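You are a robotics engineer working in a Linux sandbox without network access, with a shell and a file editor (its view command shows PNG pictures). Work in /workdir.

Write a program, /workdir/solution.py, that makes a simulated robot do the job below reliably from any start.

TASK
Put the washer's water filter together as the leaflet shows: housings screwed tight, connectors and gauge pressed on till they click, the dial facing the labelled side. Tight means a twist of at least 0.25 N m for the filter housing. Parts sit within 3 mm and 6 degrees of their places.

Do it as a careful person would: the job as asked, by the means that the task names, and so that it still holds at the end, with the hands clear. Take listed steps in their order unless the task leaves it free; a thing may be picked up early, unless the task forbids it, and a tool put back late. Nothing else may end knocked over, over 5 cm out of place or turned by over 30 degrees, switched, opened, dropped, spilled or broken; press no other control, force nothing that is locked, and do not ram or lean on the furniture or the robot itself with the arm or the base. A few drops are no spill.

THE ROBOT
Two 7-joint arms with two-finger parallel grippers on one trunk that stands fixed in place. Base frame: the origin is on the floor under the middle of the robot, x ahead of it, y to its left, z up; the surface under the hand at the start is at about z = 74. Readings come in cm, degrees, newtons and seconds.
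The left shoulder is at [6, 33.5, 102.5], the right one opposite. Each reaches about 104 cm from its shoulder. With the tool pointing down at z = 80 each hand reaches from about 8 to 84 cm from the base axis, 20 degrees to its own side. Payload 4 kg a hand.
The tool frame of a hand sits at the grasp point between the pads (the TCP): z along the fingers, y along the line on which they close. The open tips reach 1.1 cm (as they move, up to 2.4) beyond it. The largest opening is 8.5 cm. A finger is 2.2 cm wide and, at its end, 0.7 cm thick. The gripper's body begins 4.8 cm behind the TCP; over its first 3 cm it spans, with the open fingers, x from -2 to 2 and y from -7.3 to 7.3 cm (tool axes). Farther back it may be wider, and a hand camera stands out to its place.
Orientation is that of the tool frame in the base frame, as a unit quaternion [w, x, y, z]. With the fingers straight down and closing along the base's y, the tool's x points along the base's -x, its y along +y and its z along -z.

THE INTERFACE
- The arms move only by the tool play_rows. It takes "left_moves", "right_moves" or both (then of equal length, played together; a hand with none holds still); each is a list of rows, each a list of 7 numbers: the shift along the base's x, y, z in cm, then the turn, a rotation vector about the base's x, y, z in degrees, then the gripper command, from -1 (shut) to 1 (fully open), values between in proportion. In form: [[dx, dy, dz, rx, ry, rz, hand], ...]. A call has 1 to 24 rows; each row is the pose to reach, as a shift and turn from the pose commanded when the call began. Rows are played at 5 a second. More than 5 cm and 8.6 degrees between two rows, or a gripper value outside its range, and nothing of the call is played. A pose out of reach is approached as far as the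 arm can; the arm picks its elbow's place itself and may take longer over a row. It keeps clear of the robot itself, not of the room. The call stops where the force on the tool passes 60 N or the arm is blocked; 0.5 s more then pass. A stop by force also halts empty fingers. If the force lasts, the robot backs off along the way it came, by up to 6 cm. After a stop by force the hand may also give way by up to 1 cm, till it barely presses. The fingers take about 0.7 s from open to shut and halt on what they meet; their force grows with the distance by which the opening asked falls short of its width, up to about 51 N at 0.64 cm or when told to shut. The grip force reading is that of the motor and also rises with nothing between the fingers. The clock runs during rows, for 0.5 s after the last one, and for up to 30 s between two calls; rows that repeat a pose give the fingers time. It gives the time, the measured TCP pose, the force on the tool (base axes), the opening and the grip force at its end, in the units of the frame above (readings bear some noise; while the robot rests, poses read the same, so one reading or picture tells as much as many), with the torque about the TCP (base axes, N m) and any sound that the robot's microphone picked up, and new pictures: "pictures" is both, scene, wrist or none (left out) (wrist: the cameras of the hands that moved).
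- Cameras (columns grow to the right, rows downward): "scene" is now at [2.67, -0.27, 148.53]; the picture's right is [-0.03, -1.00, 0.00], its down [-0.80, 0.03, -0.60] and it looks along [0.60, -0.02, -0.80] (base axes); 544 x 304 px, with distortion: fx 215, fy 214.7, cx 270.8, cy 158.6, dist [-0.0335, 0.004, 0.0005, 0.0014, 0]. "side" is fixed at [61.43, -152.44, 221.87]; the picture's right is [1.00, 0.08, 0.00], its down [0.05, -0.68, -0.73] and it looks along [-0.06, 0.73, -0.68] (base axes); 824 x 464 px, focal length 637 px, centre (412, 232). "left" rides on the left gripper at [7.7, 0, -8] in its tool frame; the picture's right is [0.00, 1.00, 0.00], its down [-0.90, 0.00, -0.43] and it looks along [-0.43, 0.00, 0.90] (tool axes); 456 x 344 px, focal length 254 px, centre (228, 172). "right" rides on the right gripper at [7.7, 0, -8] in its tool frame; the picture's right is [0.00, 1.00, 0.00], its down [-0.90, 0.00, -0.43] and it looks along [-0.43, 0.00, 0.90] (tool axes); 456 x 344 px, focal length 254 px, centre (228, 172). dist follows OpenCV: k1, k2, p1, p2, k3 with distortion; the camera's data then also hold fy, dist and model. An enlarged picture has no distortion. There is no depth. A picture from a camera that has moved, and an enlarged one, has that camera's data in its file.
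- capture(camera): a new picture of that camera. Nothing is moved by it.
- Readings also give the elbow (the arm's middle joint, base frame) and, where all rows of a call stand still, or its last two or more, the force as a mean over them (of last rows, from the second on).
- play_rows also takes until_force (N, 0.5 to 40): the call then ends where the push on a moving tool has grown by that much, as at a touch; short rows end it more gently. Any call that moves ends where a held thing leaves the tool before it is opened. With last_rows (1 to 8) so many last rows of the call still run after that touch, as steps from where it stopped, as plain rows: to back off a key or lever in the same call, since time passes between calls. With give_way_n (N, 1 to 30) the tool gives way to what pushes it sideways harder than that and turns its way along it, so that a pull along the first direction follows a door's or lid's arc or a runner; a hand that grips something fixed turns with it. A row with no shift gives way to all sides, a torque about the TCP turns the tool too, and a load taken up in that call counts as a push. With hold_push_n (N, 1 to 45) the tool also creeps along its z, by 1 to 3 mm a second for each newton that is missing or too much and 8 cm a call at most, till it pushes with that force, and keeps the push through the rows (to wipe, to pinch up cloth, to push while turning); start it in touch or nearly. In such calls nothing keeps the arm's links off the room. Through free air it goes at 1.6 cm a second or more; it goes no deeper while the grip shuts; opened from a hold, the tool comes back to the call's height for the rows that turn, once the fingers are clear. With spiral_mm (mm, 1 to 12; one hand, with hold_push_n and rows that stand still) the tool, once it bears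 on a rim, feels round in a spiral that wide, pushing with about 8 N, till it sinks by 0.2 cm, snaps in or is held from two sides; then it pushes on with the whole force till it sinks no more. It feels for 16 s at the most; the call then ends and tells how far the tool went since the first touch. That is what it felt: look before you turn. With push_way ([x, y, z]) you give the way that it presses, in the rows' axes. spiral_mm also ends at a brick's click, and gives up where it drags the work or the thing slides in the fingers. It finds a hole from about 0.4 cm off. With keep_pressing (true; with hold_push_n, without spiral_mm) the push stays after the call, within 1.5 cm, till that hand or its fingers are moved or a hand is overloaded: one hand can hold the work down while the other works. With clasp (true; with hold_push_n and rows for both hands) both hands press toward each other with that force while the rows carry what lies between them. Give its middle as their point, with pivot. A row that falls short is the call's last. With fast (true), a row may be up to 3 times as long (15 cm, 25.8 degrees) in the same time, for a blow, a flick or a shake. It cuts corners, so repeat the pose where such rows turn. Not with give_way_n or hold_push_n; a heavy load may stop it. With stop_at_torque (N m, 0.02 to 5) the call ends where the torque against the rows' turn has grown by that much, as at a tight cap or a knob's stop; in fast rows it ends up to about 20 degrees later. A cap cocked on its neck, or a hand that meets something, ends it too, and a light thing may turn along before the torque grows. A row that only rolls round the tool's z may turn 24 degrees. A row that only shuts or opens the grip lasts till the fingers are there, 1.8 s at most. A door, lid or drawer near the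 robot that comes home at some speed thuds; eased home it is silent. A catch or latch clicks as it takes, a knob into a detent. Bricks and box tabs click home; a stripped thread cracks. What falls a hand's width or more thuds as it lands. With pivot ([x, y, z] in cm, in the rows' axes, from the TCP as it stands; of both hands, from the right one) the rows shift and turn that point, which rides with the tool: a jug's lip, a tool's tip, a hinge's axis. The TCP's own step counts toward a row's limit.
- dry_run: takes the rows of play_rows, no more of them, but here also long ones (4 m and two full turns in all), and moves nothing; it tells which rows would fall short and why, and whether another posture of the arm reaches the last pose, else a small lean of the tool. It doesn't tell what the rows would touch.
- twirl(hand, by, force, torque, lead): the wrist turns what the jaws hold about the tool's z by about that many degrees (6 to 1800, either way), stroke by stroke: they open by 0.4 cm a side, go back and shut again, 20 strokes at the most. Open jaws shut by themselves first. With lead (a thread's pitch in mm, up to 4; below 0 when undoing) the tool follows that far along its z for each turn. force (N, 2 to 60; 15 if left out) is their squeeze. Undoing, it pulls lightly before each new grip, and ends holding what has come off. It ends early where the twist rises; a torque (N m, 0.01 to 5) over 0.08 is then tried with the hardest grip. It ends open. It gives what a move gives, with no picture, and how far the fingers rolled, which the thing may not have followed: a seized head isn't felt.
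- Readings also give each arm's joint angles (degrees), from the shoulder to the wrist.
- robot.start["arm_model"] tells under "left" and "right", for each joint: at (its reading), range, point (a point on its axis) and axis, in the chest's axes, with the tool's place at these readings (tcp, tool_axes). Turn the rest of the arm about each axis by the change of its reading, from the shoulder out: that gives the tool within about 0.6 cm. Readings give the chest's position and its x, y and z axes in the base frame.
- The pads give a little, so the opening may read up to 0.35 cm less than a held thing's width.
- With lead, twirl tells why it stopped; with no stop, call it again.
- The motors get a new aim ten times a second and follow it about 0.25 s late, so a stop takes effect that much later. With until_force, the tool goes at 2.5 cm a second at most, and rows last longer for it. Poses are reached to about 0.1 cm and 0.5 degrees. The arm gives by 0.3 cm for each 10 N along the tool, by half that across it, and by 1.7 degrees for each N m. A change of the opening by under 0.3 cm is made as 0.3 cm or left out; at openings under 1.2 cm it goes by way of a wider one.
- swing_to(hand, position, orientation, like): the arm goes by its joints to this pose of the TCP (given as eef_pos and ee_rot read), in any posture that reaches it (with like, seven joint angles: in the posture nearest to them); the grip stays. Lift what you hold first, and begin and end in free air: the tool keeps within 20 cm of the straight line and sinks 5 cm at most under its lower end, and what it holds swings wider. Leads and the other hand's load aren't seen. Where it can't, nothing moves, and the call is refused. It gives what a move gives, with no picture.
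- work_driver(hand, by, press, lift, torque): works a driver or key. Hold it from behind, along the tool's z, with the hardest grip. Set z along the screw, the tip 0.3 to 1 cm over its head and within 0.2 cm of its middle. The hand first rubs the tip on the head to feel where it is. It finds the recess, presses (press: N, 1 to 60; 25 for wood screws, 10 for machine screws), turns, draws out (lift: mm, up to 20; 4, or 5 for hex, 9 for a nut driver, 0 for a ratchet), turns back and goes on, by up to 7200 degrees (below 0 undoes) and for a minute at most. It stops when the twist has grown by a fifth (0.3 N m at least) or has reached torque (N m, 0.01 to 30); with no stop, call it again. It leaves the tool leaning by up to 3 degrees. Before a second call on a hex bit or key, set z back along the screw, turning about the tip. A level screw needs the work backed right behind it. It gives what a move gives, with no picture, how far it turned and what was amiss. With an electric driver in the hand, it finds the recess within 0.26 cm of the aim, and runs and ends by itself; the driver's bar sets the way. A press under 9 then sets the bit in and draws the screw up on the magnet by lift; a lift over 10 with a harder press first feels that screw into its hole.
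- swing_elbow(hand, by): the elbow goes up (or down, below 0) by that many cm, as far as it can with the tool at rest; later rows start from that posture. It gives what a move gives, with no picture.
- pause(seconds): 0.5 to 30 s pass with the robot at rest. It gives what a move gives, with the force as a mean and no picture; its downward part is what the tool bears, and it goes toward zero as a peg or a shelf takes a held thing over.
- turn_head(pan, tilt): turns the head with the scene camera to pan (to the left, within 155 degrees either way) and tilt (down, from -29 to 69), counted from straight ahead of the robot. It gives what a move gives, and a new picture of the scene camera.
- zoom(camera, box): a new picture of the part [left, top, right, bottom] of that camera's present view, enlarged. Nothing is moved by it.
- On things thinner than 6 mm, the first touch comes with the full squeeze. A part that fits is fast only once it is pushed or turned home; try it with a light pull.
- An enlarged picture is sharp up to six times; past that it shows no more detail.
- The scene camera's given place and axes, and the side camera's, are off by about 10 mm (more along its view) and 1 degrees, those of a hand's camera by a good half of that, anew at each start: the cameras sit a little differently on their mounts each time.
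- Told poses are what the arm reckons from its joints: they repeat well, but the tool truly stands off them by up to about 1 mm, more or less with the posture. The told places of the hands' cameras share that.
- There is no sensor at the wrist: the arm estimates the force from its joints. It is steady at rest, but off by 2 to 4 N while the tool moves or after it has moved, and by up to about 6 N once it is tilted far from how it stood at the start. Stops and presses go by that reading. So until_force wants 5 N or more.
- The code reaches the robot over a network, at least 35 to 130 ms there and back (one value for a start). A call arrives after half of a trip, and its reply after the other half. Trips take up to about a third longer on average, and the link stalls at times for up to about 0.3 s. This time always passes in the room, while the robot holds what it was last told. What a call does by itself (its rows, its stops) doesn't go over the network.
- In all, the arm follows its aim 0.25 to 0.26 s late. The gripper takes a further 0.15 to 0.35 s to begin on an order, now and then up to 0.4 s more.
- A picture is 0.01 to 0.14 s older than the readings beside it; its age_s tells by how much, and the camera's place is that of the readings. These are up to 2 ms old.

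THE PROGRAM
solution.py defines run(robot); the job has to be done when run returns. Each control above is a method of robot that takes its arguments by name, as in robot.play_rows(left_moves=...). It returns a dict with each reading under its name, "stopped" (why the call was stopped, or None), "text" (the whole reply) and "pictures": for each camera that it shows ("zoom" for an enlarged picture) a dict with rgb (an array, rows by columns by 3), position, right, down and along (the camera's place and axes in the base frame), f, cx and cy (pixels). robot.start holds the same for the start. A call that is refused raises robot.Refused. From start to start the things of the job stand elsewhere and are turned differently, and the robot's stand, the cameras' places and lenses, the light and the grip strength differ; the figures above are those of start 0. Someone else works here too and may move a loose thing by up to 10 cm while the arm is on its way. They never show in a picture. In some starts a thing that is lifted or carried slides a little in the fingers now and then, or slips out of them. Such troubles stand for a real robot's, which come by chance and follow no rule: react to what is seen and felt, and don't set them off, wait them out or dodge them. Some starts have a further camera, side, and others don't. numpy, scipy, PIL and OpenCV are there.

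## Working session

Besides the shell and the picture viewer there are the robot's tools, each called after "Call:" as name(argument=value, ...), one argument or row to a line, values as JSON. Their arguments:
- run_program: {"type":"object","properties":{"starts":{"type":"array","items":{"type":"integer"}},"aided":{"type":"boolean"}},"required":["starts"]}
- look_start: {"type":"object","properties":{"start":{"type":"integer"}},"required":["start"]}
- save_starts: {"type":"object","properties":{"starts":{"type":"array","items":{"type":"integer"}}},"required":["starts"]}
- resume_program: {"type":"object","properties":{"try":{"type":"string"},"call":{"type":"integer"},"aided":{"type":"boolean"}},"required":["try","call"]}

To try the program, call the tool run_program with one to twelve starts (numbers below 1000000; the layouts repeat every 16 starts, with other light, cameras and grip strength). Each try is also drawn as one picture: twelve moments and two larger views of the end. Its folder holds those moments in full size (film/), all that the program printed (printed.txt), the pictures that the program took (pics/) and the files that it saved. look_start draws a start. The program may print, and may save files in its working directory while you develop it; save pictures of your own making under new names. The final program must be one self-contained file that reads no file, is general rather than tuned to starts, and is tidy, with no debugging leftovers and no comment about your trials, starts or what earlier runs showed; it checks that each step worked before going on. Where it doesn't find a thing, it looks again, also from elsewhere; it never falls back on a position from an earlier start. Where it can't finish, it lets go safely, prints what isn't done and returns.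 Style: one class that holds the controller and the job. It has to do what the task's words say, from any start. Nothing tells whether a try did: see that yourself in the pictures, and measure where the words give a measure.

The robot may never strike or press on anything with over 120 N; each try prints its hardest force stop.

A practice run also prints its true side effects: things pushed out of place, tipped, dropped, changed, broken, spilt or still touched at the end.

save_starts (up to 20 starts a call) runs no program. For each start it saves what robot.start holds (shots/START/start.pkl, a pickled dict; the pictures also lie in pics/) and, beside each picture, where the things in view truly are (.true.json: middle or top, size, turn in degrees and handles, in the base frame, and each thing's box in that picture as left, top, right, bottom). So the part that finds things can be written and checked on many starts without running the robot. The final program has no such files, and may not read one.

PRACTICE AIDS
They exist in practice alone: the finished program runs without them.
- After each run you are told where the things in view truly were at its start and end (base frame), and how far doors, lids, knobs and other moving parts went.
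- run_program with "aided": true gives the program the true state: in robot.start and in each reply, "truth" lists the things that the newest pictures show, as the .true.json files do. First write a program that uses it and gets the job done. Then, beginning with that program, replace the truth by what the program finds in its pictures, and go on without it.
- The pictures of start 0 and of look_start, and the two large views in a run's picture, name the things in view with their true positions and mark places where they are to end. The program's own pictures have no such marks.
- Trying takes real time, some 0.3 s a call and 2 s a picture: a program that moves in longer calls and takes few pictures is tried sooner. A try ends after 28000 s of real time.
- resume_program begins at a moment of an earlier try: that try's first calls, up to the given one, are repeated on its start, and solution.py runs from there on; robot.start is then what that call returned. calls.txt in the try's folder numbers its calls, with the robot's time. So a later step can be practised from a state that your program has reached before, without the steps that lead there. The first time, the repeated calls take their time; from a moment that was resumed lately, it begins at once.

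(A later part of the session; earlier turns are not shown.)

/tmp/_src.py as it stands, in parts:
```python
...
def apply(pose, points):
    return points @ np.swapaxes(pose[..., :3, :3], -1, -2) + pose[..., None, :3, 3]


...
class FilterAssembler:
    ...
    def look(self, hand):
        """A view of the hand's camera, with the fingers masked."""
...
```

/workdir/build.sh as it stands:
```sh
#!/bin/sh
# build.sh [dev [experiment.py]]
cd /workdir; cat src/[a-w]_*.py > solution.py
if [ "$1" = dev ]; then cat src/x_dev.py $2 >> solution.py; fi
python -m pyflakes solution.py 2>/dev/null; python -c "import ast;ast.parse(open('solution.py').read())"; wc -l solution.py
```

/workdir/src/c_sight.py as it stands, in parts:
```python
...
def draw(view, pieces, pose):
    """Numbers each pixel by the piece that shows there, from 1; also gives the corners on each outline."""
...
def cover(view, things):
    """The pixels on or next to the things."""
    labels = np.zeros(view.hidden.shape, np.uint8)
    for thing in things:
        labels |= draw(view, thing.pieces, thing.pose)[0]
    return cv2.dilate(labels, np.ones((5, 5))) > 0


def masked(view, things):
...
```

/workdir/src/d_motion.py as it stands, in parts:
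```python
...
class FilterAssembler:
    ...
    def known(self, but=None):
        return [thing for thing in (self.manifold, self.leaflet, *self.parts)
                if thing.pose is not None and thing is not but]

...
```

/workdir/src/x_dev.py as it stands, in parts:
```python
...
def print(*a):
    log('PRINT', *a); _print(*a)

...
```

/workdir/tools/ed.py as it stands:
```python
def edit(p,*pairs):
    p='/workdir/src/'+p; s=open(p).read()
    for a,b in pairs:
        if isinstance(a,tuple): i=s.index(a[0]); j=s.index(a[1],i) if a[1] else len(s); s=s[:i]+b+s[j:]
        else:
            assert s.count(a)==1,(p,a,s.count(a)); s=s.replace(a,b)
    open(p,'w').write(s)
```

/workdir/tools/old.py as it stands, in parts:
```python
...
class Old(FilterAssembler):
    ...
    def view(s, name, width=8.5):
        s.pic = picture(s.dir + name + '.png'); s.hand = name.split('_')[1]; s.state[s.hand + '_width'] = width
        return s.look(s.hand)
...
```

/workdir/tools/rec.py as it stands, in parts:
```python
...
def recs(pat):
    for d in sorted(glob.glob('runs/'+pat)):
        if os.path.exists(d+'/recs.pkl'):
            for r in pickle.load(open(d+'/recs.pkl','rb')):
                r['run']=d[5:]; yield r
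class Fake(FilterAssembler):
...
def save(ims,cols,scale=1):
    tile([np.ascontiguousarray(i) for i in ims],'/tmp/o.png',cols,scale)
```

```bash
cd /workdir; ls bak runs tools; cat tools/old.py; cat tools/rec.py; cat src/x_dev.py
```

```text
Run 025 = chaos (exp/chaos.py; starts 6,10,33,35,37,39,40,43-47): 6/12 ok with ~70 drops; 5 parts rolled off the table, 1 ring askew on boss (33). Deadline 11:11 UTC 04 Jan
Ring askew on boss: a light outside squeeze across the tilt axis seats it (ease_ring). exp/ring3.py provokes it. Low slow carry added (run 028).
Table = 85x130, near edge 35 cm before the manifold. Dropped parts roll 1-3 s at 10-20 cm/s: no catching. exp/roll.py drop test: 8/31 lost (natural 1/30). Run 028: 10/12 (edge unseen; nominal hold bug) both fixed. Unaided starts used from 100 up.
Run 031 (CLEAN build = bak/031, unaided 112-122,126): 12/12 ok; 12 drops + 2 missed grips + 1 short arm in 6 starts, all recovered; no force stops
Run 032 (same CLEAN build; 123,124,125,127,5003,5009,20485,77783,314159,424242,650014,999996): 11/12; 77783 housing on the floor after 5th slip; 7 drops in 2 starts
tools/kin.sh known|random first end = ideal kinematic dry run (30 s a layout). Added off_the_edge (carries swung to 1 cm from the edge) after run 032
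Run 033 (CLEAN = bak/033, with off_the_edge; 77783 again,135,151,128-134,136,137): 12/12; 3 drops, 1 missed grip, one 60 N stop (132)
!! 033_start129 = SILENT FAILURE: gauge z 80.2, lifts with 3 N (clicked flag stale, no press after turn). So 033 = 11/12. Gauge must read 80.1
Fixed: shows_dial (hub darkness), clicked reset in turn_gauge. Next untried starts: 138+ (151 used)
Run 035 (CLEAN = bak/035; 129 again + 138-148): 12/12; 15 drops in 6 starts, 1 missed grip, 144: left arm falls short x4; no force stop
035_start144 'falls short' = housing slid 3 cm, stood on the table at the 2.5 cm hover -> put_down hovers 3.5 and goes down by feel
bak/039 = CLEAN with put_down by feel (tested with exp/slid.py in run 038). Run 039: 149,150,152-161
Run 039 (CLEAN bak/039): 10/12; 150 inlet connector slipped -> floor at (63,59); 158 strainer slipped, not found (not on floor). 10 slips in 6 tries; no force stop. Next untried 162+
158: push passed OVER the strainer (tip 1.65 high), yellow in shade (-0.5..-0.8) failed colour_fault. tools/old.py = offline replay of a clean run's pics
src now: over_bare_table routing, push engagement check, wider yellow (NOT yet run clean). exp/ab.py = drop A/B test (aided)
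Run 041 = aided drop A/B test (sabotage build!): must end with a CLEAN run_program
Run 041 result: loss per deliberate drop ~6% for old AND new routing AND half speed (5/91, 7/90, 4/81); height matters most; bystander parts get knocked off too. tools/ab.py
bak:
021
022a
024
024a
025
028
030
031
033
035
039

runs:
002_start0
003_start0
004_start0
005_start0
006_start0
007_start0
008_start0
009_start0
010_start0
011_start0
012_start0
013_start0
014_start0
015_start4
015_start6
016_start13
016_start2
016_start4
016_start6
017_start16
017_start17
017_start18
017_start19
017_start20
017_start23
017_start24
017_start25
017_start26
017_start28
017_start29
017_start31
018_start0
018_start1
018_start3
018_start5
019_start0
019_start1
019_start3
019_start5
019_start7
019_start8
020_start8
021_start0
021_start1
021_start10
021_start13
021_start15
021_start2
021_start3
021_start4
021_start5
021_start6
021_start7
021_start9
022_start5
023_start5
024_start0
024_start10
024_start11
024_start12
024_start13
024_start14
024_start15
024_start2
024_start4
024_start6
024_start8
024_start9
025_start10
025_start33
025_start35
025_start37
025_start39
025_start40
025_start43
025_start44
025_start45
025_start46
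025_start47
025_start6
026_start1
026_start3
026_start5
027_start1
027_start3
027_start5
028_start0
028_start1
028_start10
028_start13
028_start14
028_start2
028_start3
028_start4
028_start5
028_start6
028_start7
028_start9
029_start1
029_start3
029_start5
030_start100
030_start102
030_start104
030_start105
030_start106
030_start107
030_start108
030_start109
030_start111
030_start96
030_start97
030_start98
031_start112
031_start113
031_start114
031_start115
031_start116
031_start117
031_start118
031_start119
031_start120
031_start121
031_start122
031_start126
032_start123
032_start124
032_start125
032_start127
032_start20485
032_start314159
032_start424242
032_start5003
032_start5009
032_start650014
032_start77783
032_start999996
033_start128
033_start129
033_start130
033_start131
033_start132
033_start133
033_start134
033_start135
033_start136
033_start137
033_start151
033_start77783
034_start129
035_start129
035_start138
035_start139
035_start140
035_start141
035_start142
035_start143
035_start144
035_start145
035_start146
035_start147
035_start148
036_start144
037_start144
038_start120
038_start139
038_start141
038_start144
039_start149
039_start150
039_start152
039_start153
039_start154
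039_start155
039_start156
039_start157
039_start158
039_start159
039_start160
039_start161
040_start150
041_start0
041_start1
041_start11
041_start12
041_start14
041_start15
041_start2
041_start3
041_start4
041_start5
041_start7
041_start8

tools:
ab.py
cal.py
dev.py
dial.py
dims.py
drops.py
ed.py
heads.py
insp.py
kin.py
kin.sh
loads.py
locs.py
m1.py
m2.py
m3.py
m4.py
meas.py
moved.py
old.py
parts.py
plans.py
rec.py
seen.py
slips.py
tight.py
tile.py
trips.py
# offline replay of a clean run's pictures: job = rebuild(run, manifold_xy, seated_count)
import glob, json, sys, time
from PIL import Image
exec(''.join(open(f).read() for f in sorted(glob.glob('/workdir/src/[a-w]_*.py'))))
sys.path.insert(0, '/workdir/tools'); from tile import tile
np.set_printoptions(precision=2, suppress=True, linewidth=200)
def picture(path):
    p = json.load(open(path[:-4] + '.json')); p['rgb'] = np.array(Image.open(path).convert('RGB')); return p
class Old(FilterAssembler):
    def __init__(s, run, xy, seated):
        super().__init__(SimpleNamespace(start={})); s.dir = f'/workdir/runs/{run}/pics/'
        s.manifold.pose = shift(*xy, 74); ms = []
        for hand in ('right', 'left'):
            s.queue = sorted(glob.glob(s.dir + f'*_{hand}.png'))[1:4]; ms.append(s.calibrate_hand(hand))
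        s.manifold.pose = line(*ms, 2)[0]; s.table = s.manifold.pose[2, 3]
        for p in s.parts[:seated]: p.pose, p.seated = s.seat(p), True
    def look_from(s, hand, *a): return s.view(s.queue.pop(0).split('/')[-1][:-4])
    def view(s, name, width=8.5):
        s.pic = picture(s.dir + name + '.png'); s.hand = name.split('_')[1]; s.state[s.hand + '_width'] = width
        return s.look(s.hand)
    def call(s, *a, **k): return {'pictures': {s.hand: s.pic}}
    def pose(s, h): return camera_pose(s.pic) @ np.linalg.inv(LENS)
def crop(view, part, pose, size=200, span=4):
    c = project(view, place(pose, part.middle)); r = span * pixels_per_cm(view, place(pose, part.middle))
    w = reframe(view, c - r, (size, size), size / 2 / r); im = (w.rgb * 150).clip(0, 255).astype(np.uint8); out = im.copy()
    out[w.hidden] = out[w.hidden] // 2 + (60, 0, 0)
    for p in project(w, apply(pose, outline(SimpleNamespace(**{**vars(w), 'hidden': w.hidden & False}), part.pieces, pose)[0])): cv2.circle(out, tuple(np.round(p).astype(int).tolist()), 0, (0, 255, 0))
    return np.hstack([im, out])
only='abcdefg'
exec(open('/workdir/tools/dev.py').read())
parts=parts_in_order()
def truth_of(r,part,c):
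    word={'ring':'ring','housing':'housing'}.get(part.kind,part.name)
    ts=[t for t in r['truth'] or [] if word in t['name']]
    return min(ts,key=lambda t:length(c-t['centre'])) if ts else None
def recs(pat):
    for d in sorted(glob.glob('runs/'+pat)):
        if os.path.exists(d+'/recs.pkl'):
            for r in pickle.load(open(d+'/recs.pkl','rb')):
                r['run']=d[5:]; yield r
class Fake(FilterAssembler):
    def __init__(s,r):
        super().__init__(SimpleNamespace(start={}))
        s.r=r; s.mount_error[r['hand']]=r['err']
        for t,p in zip((s.manifold,s.leaflet,*s.parts),r['poses']): t.pose=p
        s.table=s.manifold.pose[2,3]
        s.state[r['hand']+'_width']=r['width']
        if r['load']: s.load=SimpleNamespace(hand=r['hand'],part=s.parts[r['load'][0]],pose=r['load'][1],hold=SimpleNamespace(width=r['width']))
    def call(s,*a,**k): return {'pictures':{s.r['hand']:s.r['pic']}}
    def pose(s,h): return s.r['tool']
def save(ims,cols,scale=1):
    tile([np.ascontiguousarray(i) for i in ims],'/tmp/o.png',cols,scale)


# ---- development harness (logging only)
import pickle, time, traceback
np.set_printoptions(precision=2, suppress=True, linewidth=200)
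_log = open('log.txt', 'w')
def log(*a):
    _log.write(' '.join(str(x) for x in a) + '\n'); _log.flush()
_print = print
def print(*a):
    log('PRINT', *a); _print(*a)

class Dev(FilterAssembler):
    recs = []; ncall = 0; truth = None; pic = None; tag = ''
    def t(self): return f"[{self.ncall} t={self.state['time_s']:.0f}]"
    def call(self, control, **k):
        t = self.state['time_s']; self.ncall += 1
        try: r = super().call(control, **k)
        except RuntimeError as e:
            log(self.t(), '   CALLFAIL', control, e, (self.state.get('stopped') or '')[:40], 'at', self.state['left_eef_pos' if 'left_moves' in k or k.get('hand') == 'left' else 'right_eef_pos']); raise
        if r.get('truth'): self.truth = r['truth']
        if control == 'capture': self.pic = r['pictures'][k['camera']]
        if control == 'twirl': log(self.t(), '   twirl', k['by'], r['fingers rolled'], r['strokes'], r['stopped'])
        if control == 'swing_to': log(self.t(), '   SWING', round(r['time_s'] - t, 1))
        extra = [l for l in r['text'].split('\n') if any(w in l for w in ('reach', 'heard', 'went since', 'short'))]
        if control != 'twirl' and (r.get('stopped') or extra):
            h = k.get('hand') or ('left' if 'left_moves' in k else 'right')
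            log(self.t(), '   STOP', (r.get('stopped') or '').split('; the comm')[0].replace('the force on the tool changed by as much as was asked', 'touch')[11:130], extra, 'z', r[h + '_eef_pos'][2], 'F', r[h + '_force'], 'T', r[h + '_wrist_torque'], {a: b for a, b in k.items() if a in ('hold_push_n', 'position')})
        return r
    def miss(self, part, pose):
        if pose is None: return 'NONE'
        c = place(pose, part.middle); word = {'ring': 'ring', 'housing': 'housing'}.get(part.kind, part.name)
        ts = [t for t in self.truth or [] if word in t['name']]
        txt = f'at {c} tilt {tilt(pose):.0f}'
        if ts:
            t = min(ts, key=lambda t: length(c - t['centre'])); txt += f" err {c - t['centre']} true tilt {t.get('tilt')}"
        return txt
    def look(self, hand):
        v = super().look(hand); tag, self.tag = self.tag, 'other'
        self.recs.append(dict(tag=tag, call=self.ncall, hand=hand, pic=self.pic, tool=self.pose(hand), width=self.state[hand + '_width'], err=self.mount_error[hand],
                              poses=[t.pose for t in (self.manifold, self.leaflet, *self.parts)], truth=self.truth,
                              load=self.load and (self.parts.index(self.load.part) if False else [p is self.load.part for p in self.parts].index(True), self.load.pose)))
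        return v
    def calibrate_hand(self, hand):
        self.tag = 'cal'; M = super().calibrate_hand(hand); log(self.t(), 'cal', hand, step_between(np.eye(4), M), step_between(np.eye(4), self.mount_error[hand])); return M
    def take_stock(self, *v):
        super().take_stock(*v); log(self.t(), 'stock: leaflet', None if self.leaflet.pose is None else self.leaflet.pose[:3, 3], 'missing', [p.name for p in self.parts if p.pose is None], 'at', ' '.join('%s(%.0f,%.0f)' % (p.kind[:3], *place(p.pose, p.middle)[:2]) for p in self.parts if p.pose is not None and not p.seated))
    def plan(self, part, *a):
        t0 = time.time(); plan = super().plan(part, *a)
        if plan is None: log(self.t(), 'NOPLAN', part.name, self.miss(part, part.pose)); return None
        hand, hold, goal = plan
        log(self.t(), 'PLAN', part.name, self.miss(part, part.pose)[:40], hand, 'hold', [h is hold for h in part.holds].index(True), 'w', hold.width, 'seat' if goal is None else f'{goal[:3, 3]} tilt {tilt(goal):.0f}', f'{time.time() - t0:.1f}s'); return hand, hold, goal
    def plan_push(self, part):
        t0 = time.time(); hand, a, b = super().plan_push(part)
        log(self.t(), 'PUSH', part.name, self.miss(part, part.pose), hand, a[:3, 3], b, f'lean {180 - tilt(a):.0f} {time.time() - t0:.1f}s'); return hand, a, b
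    def locate(self, hand, part):
        self.tag = 'locate ' + part.name; super().locate(hand, part); log(self.t(), ' locate', self.miss(part, part.pose))
    def stand_off(self, *a):
        self.grasp = super().stand_off(*a); return self.grasp
    def look_from(self, hand, point, distance, *a):
        if not a: log(self.t(), ' LOOK from above', hand, np.array(point)); self.tag = 'above ' + self.working.name
        return super().look_from(hand, point, distance, *a)
    def take(self, hand, part, hold, poses):
        try: super().take(hand, part, hold, poses)
        finally: log(self.t(), ' take w', self.state[hand + '_width'], 'gf', self.state[hand + '_gripper_force'], 'off', step_between(self.grasp, self.pose(hand)), 'F', self.state[hand + '_force'])
    def measure_load(self):
        self.tag = 'load ' + self.load.part.name; before = self.load_pose(); v = super().measure_load(); now = self.load_pose(); p = self.load.part
        log(self.t(), ' load change', step_between(before, now), self.miss(p, now)[-45:], 'agree', round(agreement(v, p.pieces, now), 2), 'w', self.state[self.load.hand + '_width']); return v
    def seat_seen(self, view, part):
        s = super().seat_seen(view, part); log(self.t(), ' seat', s[:3, 3], (s - self.manifold.pose @ part.seat)[:2, 3]); return s
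    def feel(self, hand, goal, *a):
        left = super().feel(hand, goal, *a)
        if left > .25: log(self.t(), ' feel left', round(left, 2))
        return left
    def inspect(self, view, part):
        self.recs[-1]['tag'] = 'inspect ' + part.name; P = super().inspect(view, part)
        log(self.t(), ' inspect', None if P is None else ((P - self.manifold.pose @ part.seat)[:3, 3], round(agreement(view, part.pieces, P), 2)), self.miss(part, P), *(['yaw', round(heading(P), 1), 'dial', shows_dial(view, P)] if part.kind == 'gauge' and P is not None else [])); return P
    def work_on(self, part, only_aside=False):
        self.troubles = 0; self.working = part; super().work_on(part, only_aside)
    def take_up_again(self, part):
        self.troubles += 1
        if self.troubles > 7: raise KeyError('too many troubles')
        super().take_up_again(part)
def run(robot):
    d = Dev(robot)
    try: d.run()
    except Exception: log(traceback.format_exc()); _print('CRASH')
    log(d.t(), 'end')
    pickle.dump(d.recs, open('recs.pkl', 'wb'))
```

```bash
cd /workdir && cat tools/ed.py && python - <<'E'
exec(open('tools/ed.py').read())
edit('c_sight.py', ('''    for thing in things:
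        labels |= draw(view, thing.pieces, thing.pose)[0]
''','''    for thing in things:
        relative = np.linalg.inv(view.camera) @ thing.pose
        ahead = [piece for piece in thing.pieces if apply(relative, piece.corners)[:, 2].max() > 1]
        labels |= draw(view, ahead, thing.pose)[0]
'''))
E
cat > /tmp/cov.py <<'E'
exec(open('/workdir/tools/rec.py').read())
def old_cover(view, things):
    labels = np.zeros(view.hidden.shape, np.uint8)
    for thing in things: labels |= draw(view, thing.pieces, thing.pose)[0]
    return cv2.dilate(labels, np.ones((5, 5))) > 0
n=0; ims=[]
for r in recs('030_*'):
    if r['poses'][0] is None: continue
    f=Fake(r); v=f.look(r['hand']); n+=1
    a,b=old_cover(v,f.known()),cover(v,f.known())
    if abs(a.mean()-b.mean())>.01 or b.mean()>.8:
        print(r['run'],r['call'],r['tag'],round(a.mean(),2),round(b.mean(),2))
        im=r['pic']['rgb'].copy(); im[b]=im[b]//2+np.array((80,0,0),np.uint8); ims.append(im)
print(n)
save(ims[:12],4,.6)
E
python /tmp/cov.py
```

```text
def edit(p,*pairs):
    p='/workdir/src/'+p; s=open(p).read()
    for a,b in pairs:
        if isinstance(a,tuple): i=s.index(a[0]); j=s.index(a[1],i) if a[1] else len(s); s=s[:i]+b+s[j:]
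        else:
            assert s.count(a)==1,(p,a,s.count(a)); s=s.replace(a,b)
    open(p,'w').write(s)
030_start102 416 load outlet connector 0.71 0.03
030_start111 385 load inlet connector 0.82 0.0
801
```

View /tmp/o.png

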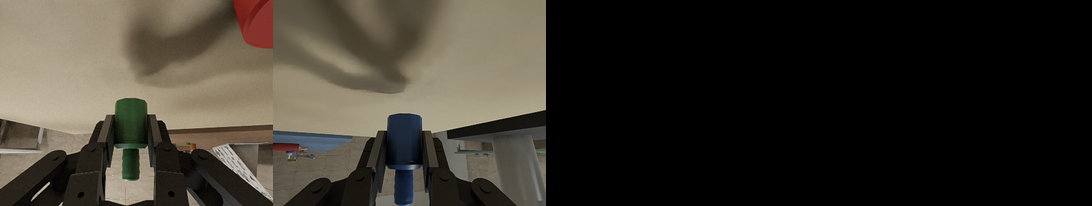

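```bash
cd /workdir && ./build.sh && awk 'length>120' solution.py | wc -l && grep -n "open(\|pickle\|truth" solution.py; mkdir -p bak/042 && cp src/*.py bak/042/ && cp solution.py bak/042/solution_clean.py
```

```text
1676 solution.py
0
```

Call:
run_program(
  starts=[162,163,164,165,166,167,168,169,170,171,172,173],
)

```text
start 162: the program ran to its end; ended at 1184 s after 534 calls; force stops 0; side effects: none; picture: runs/042_start162/film.png
truly, at the start (base frame, cm): sealing ring middle [72.5, 5.7, 75.4], turned -90.0 degrees; sediment cartridge middle [75.7, -46.9, 78.0], turned -50.0 degrees; sealing ring middle [72.5, -3.0, 75.4], turned -90.0 degrees; carbon cartridge middle [62.4, -44.3, 78.0], turned 157.0 degrees; sealing ring middle [72.5, -11.7, 75.4], turned -90.0 degrees; resin cartridge middle [48.6, -19.3, 78.0], turned -104.0 degrees; mesh strainer middle [68.2, -16.2, 74.7], turned 91.0 degrees; filter housing middle [56.1, 19.5, 76.8], turned 128.0 degrees; filter housing middle [42.4, -1.8, 76.8], turned -65.0 degrees; filter housing middle [78.9, 24.6, 76.8], turned 150.0 degrees; inlet connector middle [59.9, -35.5, 75.4], turned 86.0 degrees; outlet connector middle [79.5, -17.6, 75.4], turned 86.0 degrees; pressure gauge middle [85.6, -38.9, 75.0], turned -75.0 degrees
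truly, at the end (base frame, cm): sediment cartridge middle [61.0, 0.2, 82.3], turned 22.0 degrees; carbon cartridge middle [61.0, -8.0, 82.3], turned 173.0 degrees; sealing ring middle [61.0, -16.1, 76.9], turned -103.0 degrees; resin cartridge middle [61.0, -16.1, 82.3], turned -120.0 degrees; mesh strainer middle [61.0, 6.6, 79.1], turned -169.0 degrees; filter housing middle [61.0, -8.0, 82.0], turned 74.0 degrees; filter housing middle [61.0, -16.2, 82.0], turned 155.0 degrees; filter housing middle [61.0, 0.2, 82.0], turned 83.0 degrees; inlet connector middle [61.0, 6.6, 80.5], turned 62.0 degrees; outlet connector middle [61.0, -22.6, 80.5], turned -74.0 degrees; pressure gauge middle [61.0, -27.2, 80.1], turned -90.0 degrees
The filter is put together.

start 163: the program ran to its end; ended at 1119 s after 497 calls; force stops 0; side effects: none; picture: runs/042_start163/film.png
truly, at the start (base frame, cm): sealing ring middle [67.5, 15.7, 75.4], turned -90.0 degrees; sediment cartridge middle [69.5, -38.0, 78.0], turned -32.0 degrees; sealing ring middle [67.5, 7.0, 75.4], turned -90.0 degrees; carbon cartridge middle [39.3, -21.3, 78.0], turned 112.0 degrees; sealing ring middle [67.5, -1.7, 75.4], turned -90.0 degrees; resin cartridge middle [48.3, 4.0, 78.0], turned 31.0 degrees; mesh strainer middle [42.1, -2.0, 75.6], turned -156.0 degrees; filter housing middle [70.2, 29.2, 76.8], turned -87.0 degrees; filter housing middle [46.0, 40.9, 76.8], turned -123.0 degrees; filter housing middle [40.6, 20.7, 76.8], turned 24.0 degrees; inlet connector middle [71.1, -15.8, 75.4], turned -2.0 degrees; outlet connector middle [52.7, -26.6, 75.4], turned -154.0 degrees; pressure gauge middle [75.1, 6.3, 75.0], turned 171.0 degrees
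truly, at the end (base frame, cm): sealing ring middle [56.0, 10.3, 76.9], turned -111.0 degrees; sediment cartridge middle [56.0, 10.2, 82.3], turned -20.0 degrees; sealing ring middle [56.0, 2.0, 76.9], turned -78.0 degrees; carbon cartridge middle [56.0, 2.0, 82.3], turned 17.0 degrees; resin cartridge middle [56.0, -6.2, 82.3], turned 15.0 degrees; filter housing middle [56.0, 2.0, 82.0], turned 84.0 degrees; filter housing middle [56.0, 10.2, 82.0], turned 68.0 degrees; filter housing middle [56.0, -6.2, 82.0], turned -5.0 degrees; inlet connector middle [56.0, 16.6, 80.5], turned -146.0 degrees; outlet connector middle [56.0, -12.6, 80.5], turned 164.0 degrees; pressure gauge middle [56.0, -17.2, 80.1], turned -90.0 degrees
Looking again, as the right hand missed the outlet connector.
The filter is put together.

start 164: the program ran to its end; ended at 1335 s after 608 calls; force stops 0; side effects: none; picture: runs/042_start164/film.png
truly, at the start (base frame, cm): sealing ring middle [72.5, 15.7, 75.4], turned -90.0 degrees; sediment cartridge middle [53.9, -29.3, 78.0], turned -35.0 degrees; sealing ring middle [72.5, 7.0, 75.4], turned -90.0 degrees; carbon cartridge middle [58.6, -39.2, 78.0], turned -122.0 degrees; sealing ring middle [72.5, -1.7, 75.4], turned -90.0 degrees; resin cartridge middle [45.1, -6.9, 78.0], turned 66.0 degrees; mesh strainer middle [76.2, -9.9, 74.7], turned 91.0 degrees; filter housing middle [43.5, 9.1, 76.8], turned 46.0 degrees; filter housing middle [38.8, 26.9, 76.8], turned -123.0 degrees; filter housing middle [59.2, 33.1, 76.8], turned 75.0 degrees; inlet connector middle [67.4, -19.5, 75.4], turned 93.0 degrees; outlet connector middle [90.6, -32.1, 75.4], turned -118.0 degrees; pressure gauge middle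 [75.5, -16.4, 75.5], turned 77.0 degrees
truly, at the end (base frame, cm): sediment cartridge middle [61.0, 10.2, 82.3], turned -111.0 degrees; sealing ring middle [60.9, 2.1, 76.9], turned -112.0 degrees; carbon cartridge middle [61.0, 2.0, 82.3], turned -90.0 degrees; sealing ring middle [60.9, -6.1, 76.9], turned -34.0 degrees; resin cartridge middle [61.0, -6.1, 82.3], turned 38.0 degrees; mesh strainer middle [61.0, 16.6, 79.1], turned 4.0 degrees; filter housing middle [61.0, -6.2, 82.0], turned 11.0 degrees; filter housing middle [61.0, 10.2, 82.0], turned 71.0 degrees; filter housing middle [61.0, 2.0, 82.0], turned -62.0 degrees; inlet connector middle [61.0, 16.6, 80.5], turned 134.0 degrees; outlet connector middle [61.0, -12.6, 80.5], turned 64.0 degrees; pressure gauge middle [61.0, -17.2, 80.1], turned -90.0 degrees
Looking again, as the resin cartridge slipped out of the fingers.
Looking again, as the resin cartridge slipped out of the fingers.
Looking again, as stopped in row 11 (left hand): the held thing left the tool; the commanded pose is now the measured one.
Looking again, as the housing of the carbon stage slipped out of the fingers.
Looking again, as the housing of the carbon stage slipped out of the fingers.
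The filter is put together.

start 165: the program ran to its end; ended at 1144 s after 524 calls; force stops 0; side effects: none; picture: runs/042_start165/film.png
truly, at the start (base frame, cm): sealing ring middle [67.5, 20.7, 75.4], turned -90.0 degrees; sediment cartridge middle [42.6, -11.7, 78.0], turned -28.0 degrees; sealing ring middle [67.5, 12.0, 75.4], turned -90.0 degrees; carbon cartridge middle [62.1, -29.6, 78.0], turned -25.0 degrees; sealing ring middle [67.5, 3.3, 75.4], turned -90.0 degrees; resin cartridge middle [59.3, -21.5, 78.0], turned 100.0 degrees; mesh strainer middle [47.3, -6.1, 75.6], turned -65.0 degrees; filter housing middle [39.2, 24.8, 76.8], turned -10.0 degrees; filter housing middle [57.7, 51.5, 76.8], turned 87.0 degrees; filter housing middle [61.6, 38.0, 76.8], turned 106.0 degrees; inlet connector middle [82.5, -18.3, 75.4], turned -145.0 degrees; outlet connector middle [41.7, 3.6, 75.4], turned -90.0 degrees; pressure gauge middle [77.7, -0.2, 75.0], turned -1.0 degrees
truly, at the end (base frame, cm): sealing ring middle [55.9, 15.1, 76.9], turned -114.0 degrees; sediment cartridge middle [56.0, 15.2, 82.3], turned -31.0 degrees; sealing ring middle [55.9, 7.0, 76.9], turned -115.0 degrees; carbon cartridge middle [56.0, 7.0, 82.3], turned 31.0 degrees; sealing ring middle [56.0, -1.3, 76.9], turned -91.0 degrees; resin cartridge middle [56.0, -1.2, 82.3], turned 132.0 degrees; filter housing middle [56.0, -1.2, 82.0], turned -92.0 degrees; filter housing middle [56.0, 15.2, 82.0], turned 83.0 degrees; filter housing middle [56.0, 7.0, 82.0], turned -125.0 degrees; inlet connector middle [56.0, 21.6, 80.5], turned -96.0 degrees; outlet connector middle [56.0, -7.6, 80.5], turned 163.0 degrees; pressure gauge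 middle [56.0, -12.2, 80.1], turned -90.0 degrees
Looking again, as the carbon cartridge slipped out of the fingers.
Looking again, as the housing of the resin stage slipped out of the fingers.
Looking again, as stopped in row 4 (left hand): the held thing left the tool; the commanded pose is now the measured one.
Looking again, as the inlet connector slipped out of the fingers.
Looking again, as the outlet connector slipped out of the fingers.
The filter is put together.

start 166: the program ran to its end; ended at 1137 s after 487 calls; force stops 0; side effects: none; picture: runs/042_start166/film.png
truly, at the start (base frame, cm): sealing ring middle [67.5, 15.7, 75.4], turned -90.0 degrees; sediment cartridge middle [71.2, -41.6, 78.0], turned 176.0 degrees; sealing ring middle [67.5, 7.0, 75.4], turned -90.0 degrees; carbon cartridge middle [56.9, -41.2, 78.0], turned -164.0 degrees; sealing ring middle [67.5, -1.7, 75.4], turned -90.0 degrees; resin cartridge middle [47.1, -27.2, 78.0], turned 42.0 degrees; mesh strainer middle [64.6, -36.5, 75.6], turned 42.0 degrees; filter housing middle [43.9, 9.9, 76.8], turned -50.0 degrees; filter housing middle [59.0, 30.2, 76.8], turned 103.0 degrees; filter housing middle [77.3, 30.0, 76.8], turned 50.0 degrees; inlet connector middle [77.1, -34.4, 75.4], turned 38.0 degrees; outlet connector middle [36.5, -4.8, 75.4], turned 40.0 degrees; pressure gauge middle [58.1, -27.5, 75.0], turned 37.0 degrees
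truly, at the end (base frame, cm): sealing ring middle [55.9, 10.2, 76.9], turned -90.0 degrees; sediment cartridge middle [56.0, 10.2, 82.3], turned -129.0 degrees; sealing ring middle [56.1, 2.0, 76.9], turned -88.0 degrees; carbon cartridge middle [56.0, 2.0, 82.3], turned -87.0 degrees; sealing ring middle [56.0, -6.3, 76.9], turned 43.0 degrees; resin cartridge middle [56.0, -6.1, 82.3], turned 82.0 degrees; mesh strainer middle [56.0, 16.6, 79.1], turned 177.0 degrees; filter housing middle [56.0, -6.2, 82.0], turned -60.0 degrees; filter housing middle [56.0, 2.0, 82.0], turned -167.0 degrees; filter housing middle [56.0, 10.2, 82.0], turned 135.0 degrees; inlet connector middle [56.0, 16.6, 80.5], turned 97.0 degrees; outlet connector middle [56.0, -12.6, 80.5], turned 76.0 degrees; pressure gauge middle [56.0, -17.2, 80.1], turned -90.0 degrees
Looking again, as the sealing ring of the resin stage slipped out of the fingers.
Looking again, as the carbon cartridge slipped out of the fingers.
The filter is put together.

start 167: the program ran to its end; ended at 1131 s after 474 calls; force stops 0; side effects: none; picture: runs/042_start167/film.png
truly, at the start (base frame, cm): sealing ring middle [67.5, 20.7, 75.4], turned -90.0 degrees; sediment cartridge middle [51.4, -38.7, 78.0], turned 16.0 degrees; sealing ring middle [67.5, 12.0, 75.4], turned -90.0 degrees; carbon cartridge middle [77.1, -24.1, 78.0], turned 87.0 degrees; sealing ring middle [67.5, 3.3, 75.4], turned -90.0 degrees; resin cartridge middle [66.7, -26.3, 78.0], turned 71.0 degrees; mesh strainer middle [71.9, -19.1, 75.6], turned -89.0 degrees; filter housing middle [73.8, 32.3, 76.8], turned -19.0 degrees; filter housing middle [59.1, 37.4, 76.8], turned -168.0 degrees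; filter housing middle [34.0, 22.0, 76.8], turned 93.0 degrees; inlet connector middle [39.1, -2.5, 75.4], turned 152.0 degrees; outlet connector middle [58.6, -21.1, 75.4], turned -66.0 degrees; pressure gauge middle [43.8, 5.2, 75.0], turned -107.0 degrees
truly, at the end (base frame, cm): sealing ring middle [56.0, 15.3, 76.9], turned -122.0 degrees; sediment cartridge middle [56.0, 15.2, 82.3], turned 31.0 degrees; sealing ring middle [56.0, 7.0, 76.9], turned -125.0 degrees; carbon cartridge middle [56.0, 7.0, 82.3], turned 120.0 degrees; resin cartridge middle [56.0, -1.2, 82.3], turned 124.0 degrees; filter housing middle [56.0, 7.0, 82.0], turned -129.0 degrees; filter housing middle [56.0, 15.2, 82.0], turned -152.0 degrees; filter housing middle [56.0, -1.2, 82.0], turned -129.0 degrees; inlet connector middle [56.0, 21.6, 80.5], turned 98.0 degrees; outlet connector middle [56.0, -7.6, 80.5], turned -84.0 degrees; pressure gauge middle [56.0, -12.2, 80.1], turned -90.0 degrees
Looking again, as the outlet connector slipped out of the fingers.
The filter is put together.

start 168: the program ran to its end; ended at 1185 s after 455 calls; force stops 0; side effects: none; picture: runs/042_start168/film.png
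truly, at the start (base frame, cm): sealing ring middle [72.5, 15.7, 75.4], turned -90.0 degrees; sediment cartridge middle [75.2, -29.9, 78.0], turned 107.0 degrees; sealing ring middle [72.5, 7.0, 75.4], turned -90.0 degrees; carbon cartridge middle [80.9, 9.0, 78.0], turned -108.0 degrees; sealing ring middle [72.5, -1.7, 75.4], turned -90.0 degrees; resin cartridge middle [49.4, -1.9, 78.0], turned -46.0 degrees; mesh strainer middle [45.1, -18.6, 75.6], turned -22.0 degrees; filter housing middle [68.6, 37.8, 76.8], turned -118.0 degrees; filter housing middle [51.8, 38.7, 76.8], turned 91.0 degrees; filter housing middle [60.2, 26.8, 76.8], turned -173.0 degrees; inlet connector middle [81.7, -31.2, 75.4], turned -91.0 degrees; outlet connector middle [63.7, -34.1, 75.4], turned -119.0 degrees; pressure gauge middle [64.7, -22.9, 75.0], turned -23.0 degrees
truly, at the end (base frame, cm): sealing ring middle [61.0, 10.3, 76.9], turned -132.0 degrees; sediment cartridge middle [61.0, 10.2, 82.3], turned 127.0 degrees; sealing ring middle [61.0, 2.1, 76.9], turned -136.0 degrees; carbon cartridge middle [61.0, 2.0, 82.3], turned -166.0 degrees; sealing ring middle [61.0, -6.1, 76.9], turned -50.0 degrees; resin cartridge middle [61.0, -6.2, 82.3], turned -62.0 degrees; mesh strainer middle [61.0, 16.6, 79.1], turned -6.0 degrees; filter housing middle [61.0, 10.2, 82.0], turned 53.0 degrees; filter housing middle [61.0, 2.0, 82.0], turned -5.0 degrees; filter housing middle [61.0, -6.2, 82.0], turned 80.0 degrees; inlet connector middle [60.9, 16.7, 80.5], turned -108.0 degrees; outlet connector middle [61.0, -12.6, 80.5], turned 102.0 degrees; pressure gauge middle [61.0, -17.2, 80.1], turned -90.0 degrees
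The filter is put together.

start 169: the program ran to its end; ended at 1228 s after 524 calls; force stops 0; side effects: none; picture: runs/042_start169/film.png
truly, at the start (base frame, cm): sealing ring middle [72.5, 5.7, 75.4], turned -90.0 degrees; sediment cartridge middle [79.6, -23.3, 78.0], turned -106.0 degrees; sealing ring middle [72.5, -3.0, 75.4], turned -90.0 degrees; carbon cartridge middle [45.5, -38.6, 78.0], turned 44.0 degrees; sealing ring middle [72.5, -11.7, 75.4], turned -90.0 degrees; resin cartridge middle [68.5, -41.9, 78.0], turned 9.0 degrees; mesh strainer middle [86.6, -49.9, 75.6], turned -128.0 degrees; filter housing middle [49.3, -5.4, 76.8], turned 109.0 degrees; filter housing middle [68.8, 20.6, 76.8], turned 50.0 degrees; filter housing middle [49.7, 23.8, 76.8], turned -114.0 degrees; inlet connector middle [80.9, -40.1, 75.4], turned 145.0 degrees; outlet connector middle [56.5, -49.2, 75.4], turned -23.0 degrees; pressure gauge middle [45.0, -16.8, 75.0], turned 132.0 degrees
truly, at the end (base frame, cm): sediment cartridge middle [61.0, 0.2, 82.3], turned -53.0 degrees; carbon cartridge middle [61.0, -8.0, 82.3], turned 47.0 degrees; sealing ring middle [61.0, -16.1, 76.9], turned -105.0 degrees; resin cartridge middle [61.0, -16.2, 82.3], turned 20.0 degrees; mesh strainer middle [61.0, 6.6, 79.1], turned -22.0 degrees; filter housing middle [61.0, -16.2, 82.0], turned -26.0 degrees; filter housing middle [61.0, -8.0, 82.0], turned 75.0 degrees; filter housing middle [61.0, 0.2, 82.0], turned 46.0 degrees; inlet connector middle [61.0, 6.6, 80.5], turned -1.0 degrees; outlet connector middle [61.0, -22.6, 80.5], turned -92.0 degrees; pressure gauge middle [61.0, -27.2, 80.1], turned -90.0 degrees
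The filter is put together.

start 170: the program ran to its end; ended at 1181 s after 503 calls; force stops 0; side effects: none; picture: runs/042_start170/film.png
truly, at the start (base frame, cm): sealing ring middle [72.5, 15.7, 75.4], turned -90.0 degrees; sediment cartridge middle [79.2, -12.5, 78.0], turned 155.0 degrees; sealing ring middle [72.5, 7.0, 75.4], turned -90.0 degrees; carbon cartridge middle [69.5, -29.4, 78.0], turned -72.0 degrees; sealing ring middle [72.5, -1.7, 75.4], turned -90.0 degrees; resin cartridge middle [59.3, -25.9, 78.0], turned 159.0 degrees; mesh strainer middle [45.5, -21.0, 75.6], turned -125.0 degrees; filter housing middle [46.6, 15.5, 76.8], turned -40.0 degrees; filter housing middle [63.2, 29.3, 76.8], turned 108.0 degrees; filter housing middle [75.1, 32.2, 76.8], turned 47.0 degrees; inlet connector middle [78.6, -29.2, 75.4], turned 18.0 degrees; outlet connector middle [86.5, -34.5, 75.4], turned -1.0 degrees; pressure gauge middle [82.7, -20.8, 75.0], turned 157.0 degrees
truly, at the end (base frame, cm): sealing ring middle [61.0, 10.3, 76.9], turned -114.0 degrees; sediment cartridge middle [61.0, 10.2, 82.3], turned -160.0 degrees; sealing ring middle [61.0, 2.1, 76.9], turned -120.0 degrees; carbon cartridge middle [61.0, 2.1, 82.3], turned -70.0 degrees; sealing ring middle [61.0, -6.1, 76.9], turned -44.0 degrees; resin cartridge middle [61.0, -6.2, 82.3], turned 165.0 degrees; mesh strainer middle [61.0, 16.6, 79.1], turned -65.0 degrees; filter housing middle [61.0, -6.2, 82.0], turned -118.0 degrees; filter housing middle [61.0, 2.0, 82.0], turned -5.0 degrees; filter housing middle [61.0, 10.2, 82.0], turned 100.0 degrees; inlet connector middle [61.1, 16.6, 80.5], turned -85.0 degrees; outlet connector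 middle [61.0, -12.6, 80.5], turned 119.0 degrees; pressure gauge middle [61.0, -17.2, 80.1], turned -90.0 degrees
Looking again, as the right hand missed the outlet connector.
The filter is put together.

start 171: the program ran to its end; ended at 1118 s after 482 calls; force stops 0; side effects: none; picture: runs/042_start171/film.png
truly, at the start (base frame, cm): sealing ring middle [67.5, 15.7, 75.4], turned -90.0 degrees; sediment cartridge middle [58.0, -38.6, 78.0], turned 175.0 degrees; sealing ring middle [67.4, 6.7, 75.4], turned -91.0 degrees; carbon cartridge middle [78.2, -29.3, 78.0], turned -14.0 degrees; sealing ring middle [67.5, -1.7, 75.4], turned -90.0 degrees; resin cartridge middle [44.4, -8.6, 78.0], turned -180.0 degrees; mesh strainer middle [68.6, -28.2, 75.6], turned 1.0 degrees; filter housing middle [57.6, 23.3, 76.8], turned -6.0 degrees; filter housing middle [47.3, 33.3, 76.8], turned 49.0 degrees; filter housing middle [44.6, 6.0, 76.8], turned 60.0 degrees; inlet connector middle [41.7, -22.2, 75.4], turned 153.0 degrees; outlet connector middle [39.7, -32.4, 75.4], turned -116.0 degrees; pressure gauge middle [56.8, -23.0, 75.0], turned 80.0 degrees
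truly, at the end (base frame, cm): sealing ring middle [55.9, 10.2, 76.9], turned -78.0 degrees; sediment cartridge middle [56.0, 10.2, 82.3], turned -127.0 degrees; sealing ring middle [56.1, 2.0, 76.9], turned -81.0 degrees; carbon cartridge middle [56.0, 2.0, 82.3], turned 167.0 degrees; sealing ring middle [56.1, -6.2, 76.9], turned -73.0 degrees; resin cartridge middle [56.0, -6.2, 82.3], turned 158.0 degrees; mesh strainer middle [56.0, 16.6, 79.1], turned 160.0 degrees; filter housing middle [56.0, 2.0, 82.0], turned 109.0 degrees; filter housing middle [56.0, 10.2, 82.0], turned 75.0 degrees; filter housing middle [56.0, -6.2, 82.0], turned -67.0 degrees; inlet connector middle [56.1, 16.6, 80.5], turned 115.0 degrees; outlet connector middle [56.0, -12.6, 80.5], turned -80.0 degrees; pressure gauge middle [56.0, -17.2, 80.1], turned -90.0 degrees
Looking again, as the carbon cartridge slipped out of the fingers.
The filter is put together.

start 172: the program ran to its end; ended at 1079 s after 454 calls; force stops 0; side effects: none; picture: runs/042_start172/film.png
truly, at the start (base frame, cm): sealing ring middle [67.5, 10.7, 75.4], turned -90.0 degrees; sediment cartridge middle [48.2, -31.5, 78.0], turned 79.0 degrees; sealing ring middle [67.5, 2.0, 75.4], turned -90.0 degrees; carbon cartridge middle [56.9, -41.9, 78.0], turned 167.0 degrees; sealing ring middle [67.5, -6.7, 75.4], turned -90.0 degrees; resin cartridge middle [58.8, -34.5, 78.0], turned -37.0 degrees; mesh strainer middle [61.5, -27.3, 75.6], turned 23.0 degrees; filter housing middle [68.8, 42.3, 76.8], turned -172.0 degrees; filter housing middle [75.1, 17.8, 76.8], turned 79.0 degrees; filter housing middle [75.7, 29.6, 76.8], turned -2.0 degrees; inlet connector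 middle [75.3, -10.2, 75.4], turned 151.0 degrees; outlet connector middle [42.9, -23.5, 75.4], turned -145.0 degrees; pressure gauge middle [67.2, -41.7, 75.0], turned -67.0 degrees
truly, at the end (base frame, cm): sealing ring middle [56.0, 5.1, 76.9], turned -89.0 degrees; sediment cartridge middle [56.0, 5.3, 82.3], turned 71.0 degrees; sealing ring middle [56.1, -3.0, 76.9], turned -62.0 degrees; carbon cartridge middle [56.0, -3.0, 82.3], turned -161.0 degrees; sealing ring middle [56.1, -11.2, 76.9], turned -38.0 degrees; resin cartridge middle [56.0, -11.2, 82.3], turned -10.0 degrees; mesh strainer middle [56.0, 11.6, 79.1], turned 39.0 degrees; filter housing middle [56.0, 5.2, 82.0], turned 91.0 degrees; filter housing middle [56.0, -11.2, 82.0], turned 38.0 degrees; filter housing middle [56.0, -3.0, 82.0], turned 84.0 degrees; inlet connector middle [55.9, 11.7, 80.5], turned -126.0 degrees; outlet connector middle [56.0, -17.6, 80.5], turned 61.0 degrees; pressure gauge middle [56.0, -22.2, 80.1], turned -89.0 degrees
The filter is put together.

start 173: the program ran to its end; ended at 1105 s after 469 calls; force stops 0; side effects: none; picture: runs/042_start173/film.png
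truly, at the start (base frame, cm): sealing ring middle [72.5, 15.7, 75.4], turned -90.0 degrees; sediment cartridge middle [42.5, -13.3, 78.0], turned -32.0 degrees; sealing ring middle [72.5, 7.0, 75.4], turned -90.0 degrees; carbon cartridge middle [59.5, -33.1, 78.0], turned 28.0 degrees; sealing ring middle [72.5, -1.7, 75.4], turned -90.0 degrees; resin cartridge middle [81.0, -5.9, 78.0], turned -82.0 degrees; mesh strainer middle [45.8, -31.2, 75.6], turned -79.0 degrees; filter housing middle [46.5, 0.5, 76.8], turned -13.0 degrees; filter housing middle [55.7, 36.9, 76.8], turned -11.0 degrees; filter housing middle [73.6, 35.5, 76.8], turned -160.0 degrees; inlet connector middle [76.7, -36.8, 75.4], turned -103.0 degrees; outlet connector middle [49.8, -13.4, 75.4], turned -81.0 degrees; pressure gauge middle [65.1, -23.5, 75.1], turned 158.0 degrees
truly, at the end (base frame, cm): sealing ring middle [60.9, 10.2, 76.9], turned -116.0 degrees; sediment cartridge middle [61.0, 10.2, 82.3], turned -131.0 degrees; sealing ring middle [60.9, 2.0, 76.9], turned -114.0 degrees; carbon cartridge middle [61.0, 2.0, 82.3], turned 47.0 degrees; sealing ring middle [61.0, -6.2, 76.9], turned -33.0 degrees; resin cartridge middle [61.0, -6.2, 82.3], turned -48.0 degrees; mesh strainer middle [61.0, 16.6, 79.1], turned 71.0 degrees; filter housing middle [61.0, -6.2, 82.0], turned -82.0 degrees; filter housing middle [61.0, 10.2, 82.0], turned 78.0 degrees; filter housing middle [61.0, 2.0, 82.0], turned 93.0 degrees; inlet connector middle [61.1, 16.6, 80.5], turned 58.0 degrees; outlet connector middle [61.0, -12.6, 80.5], turned 106.0 degrees; pressure gauge middle [61.0, -17.2, 80.1], turned -90.0 degrees
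Looking again, as the right hand missed the inlet connector.
The filter is put together.
```

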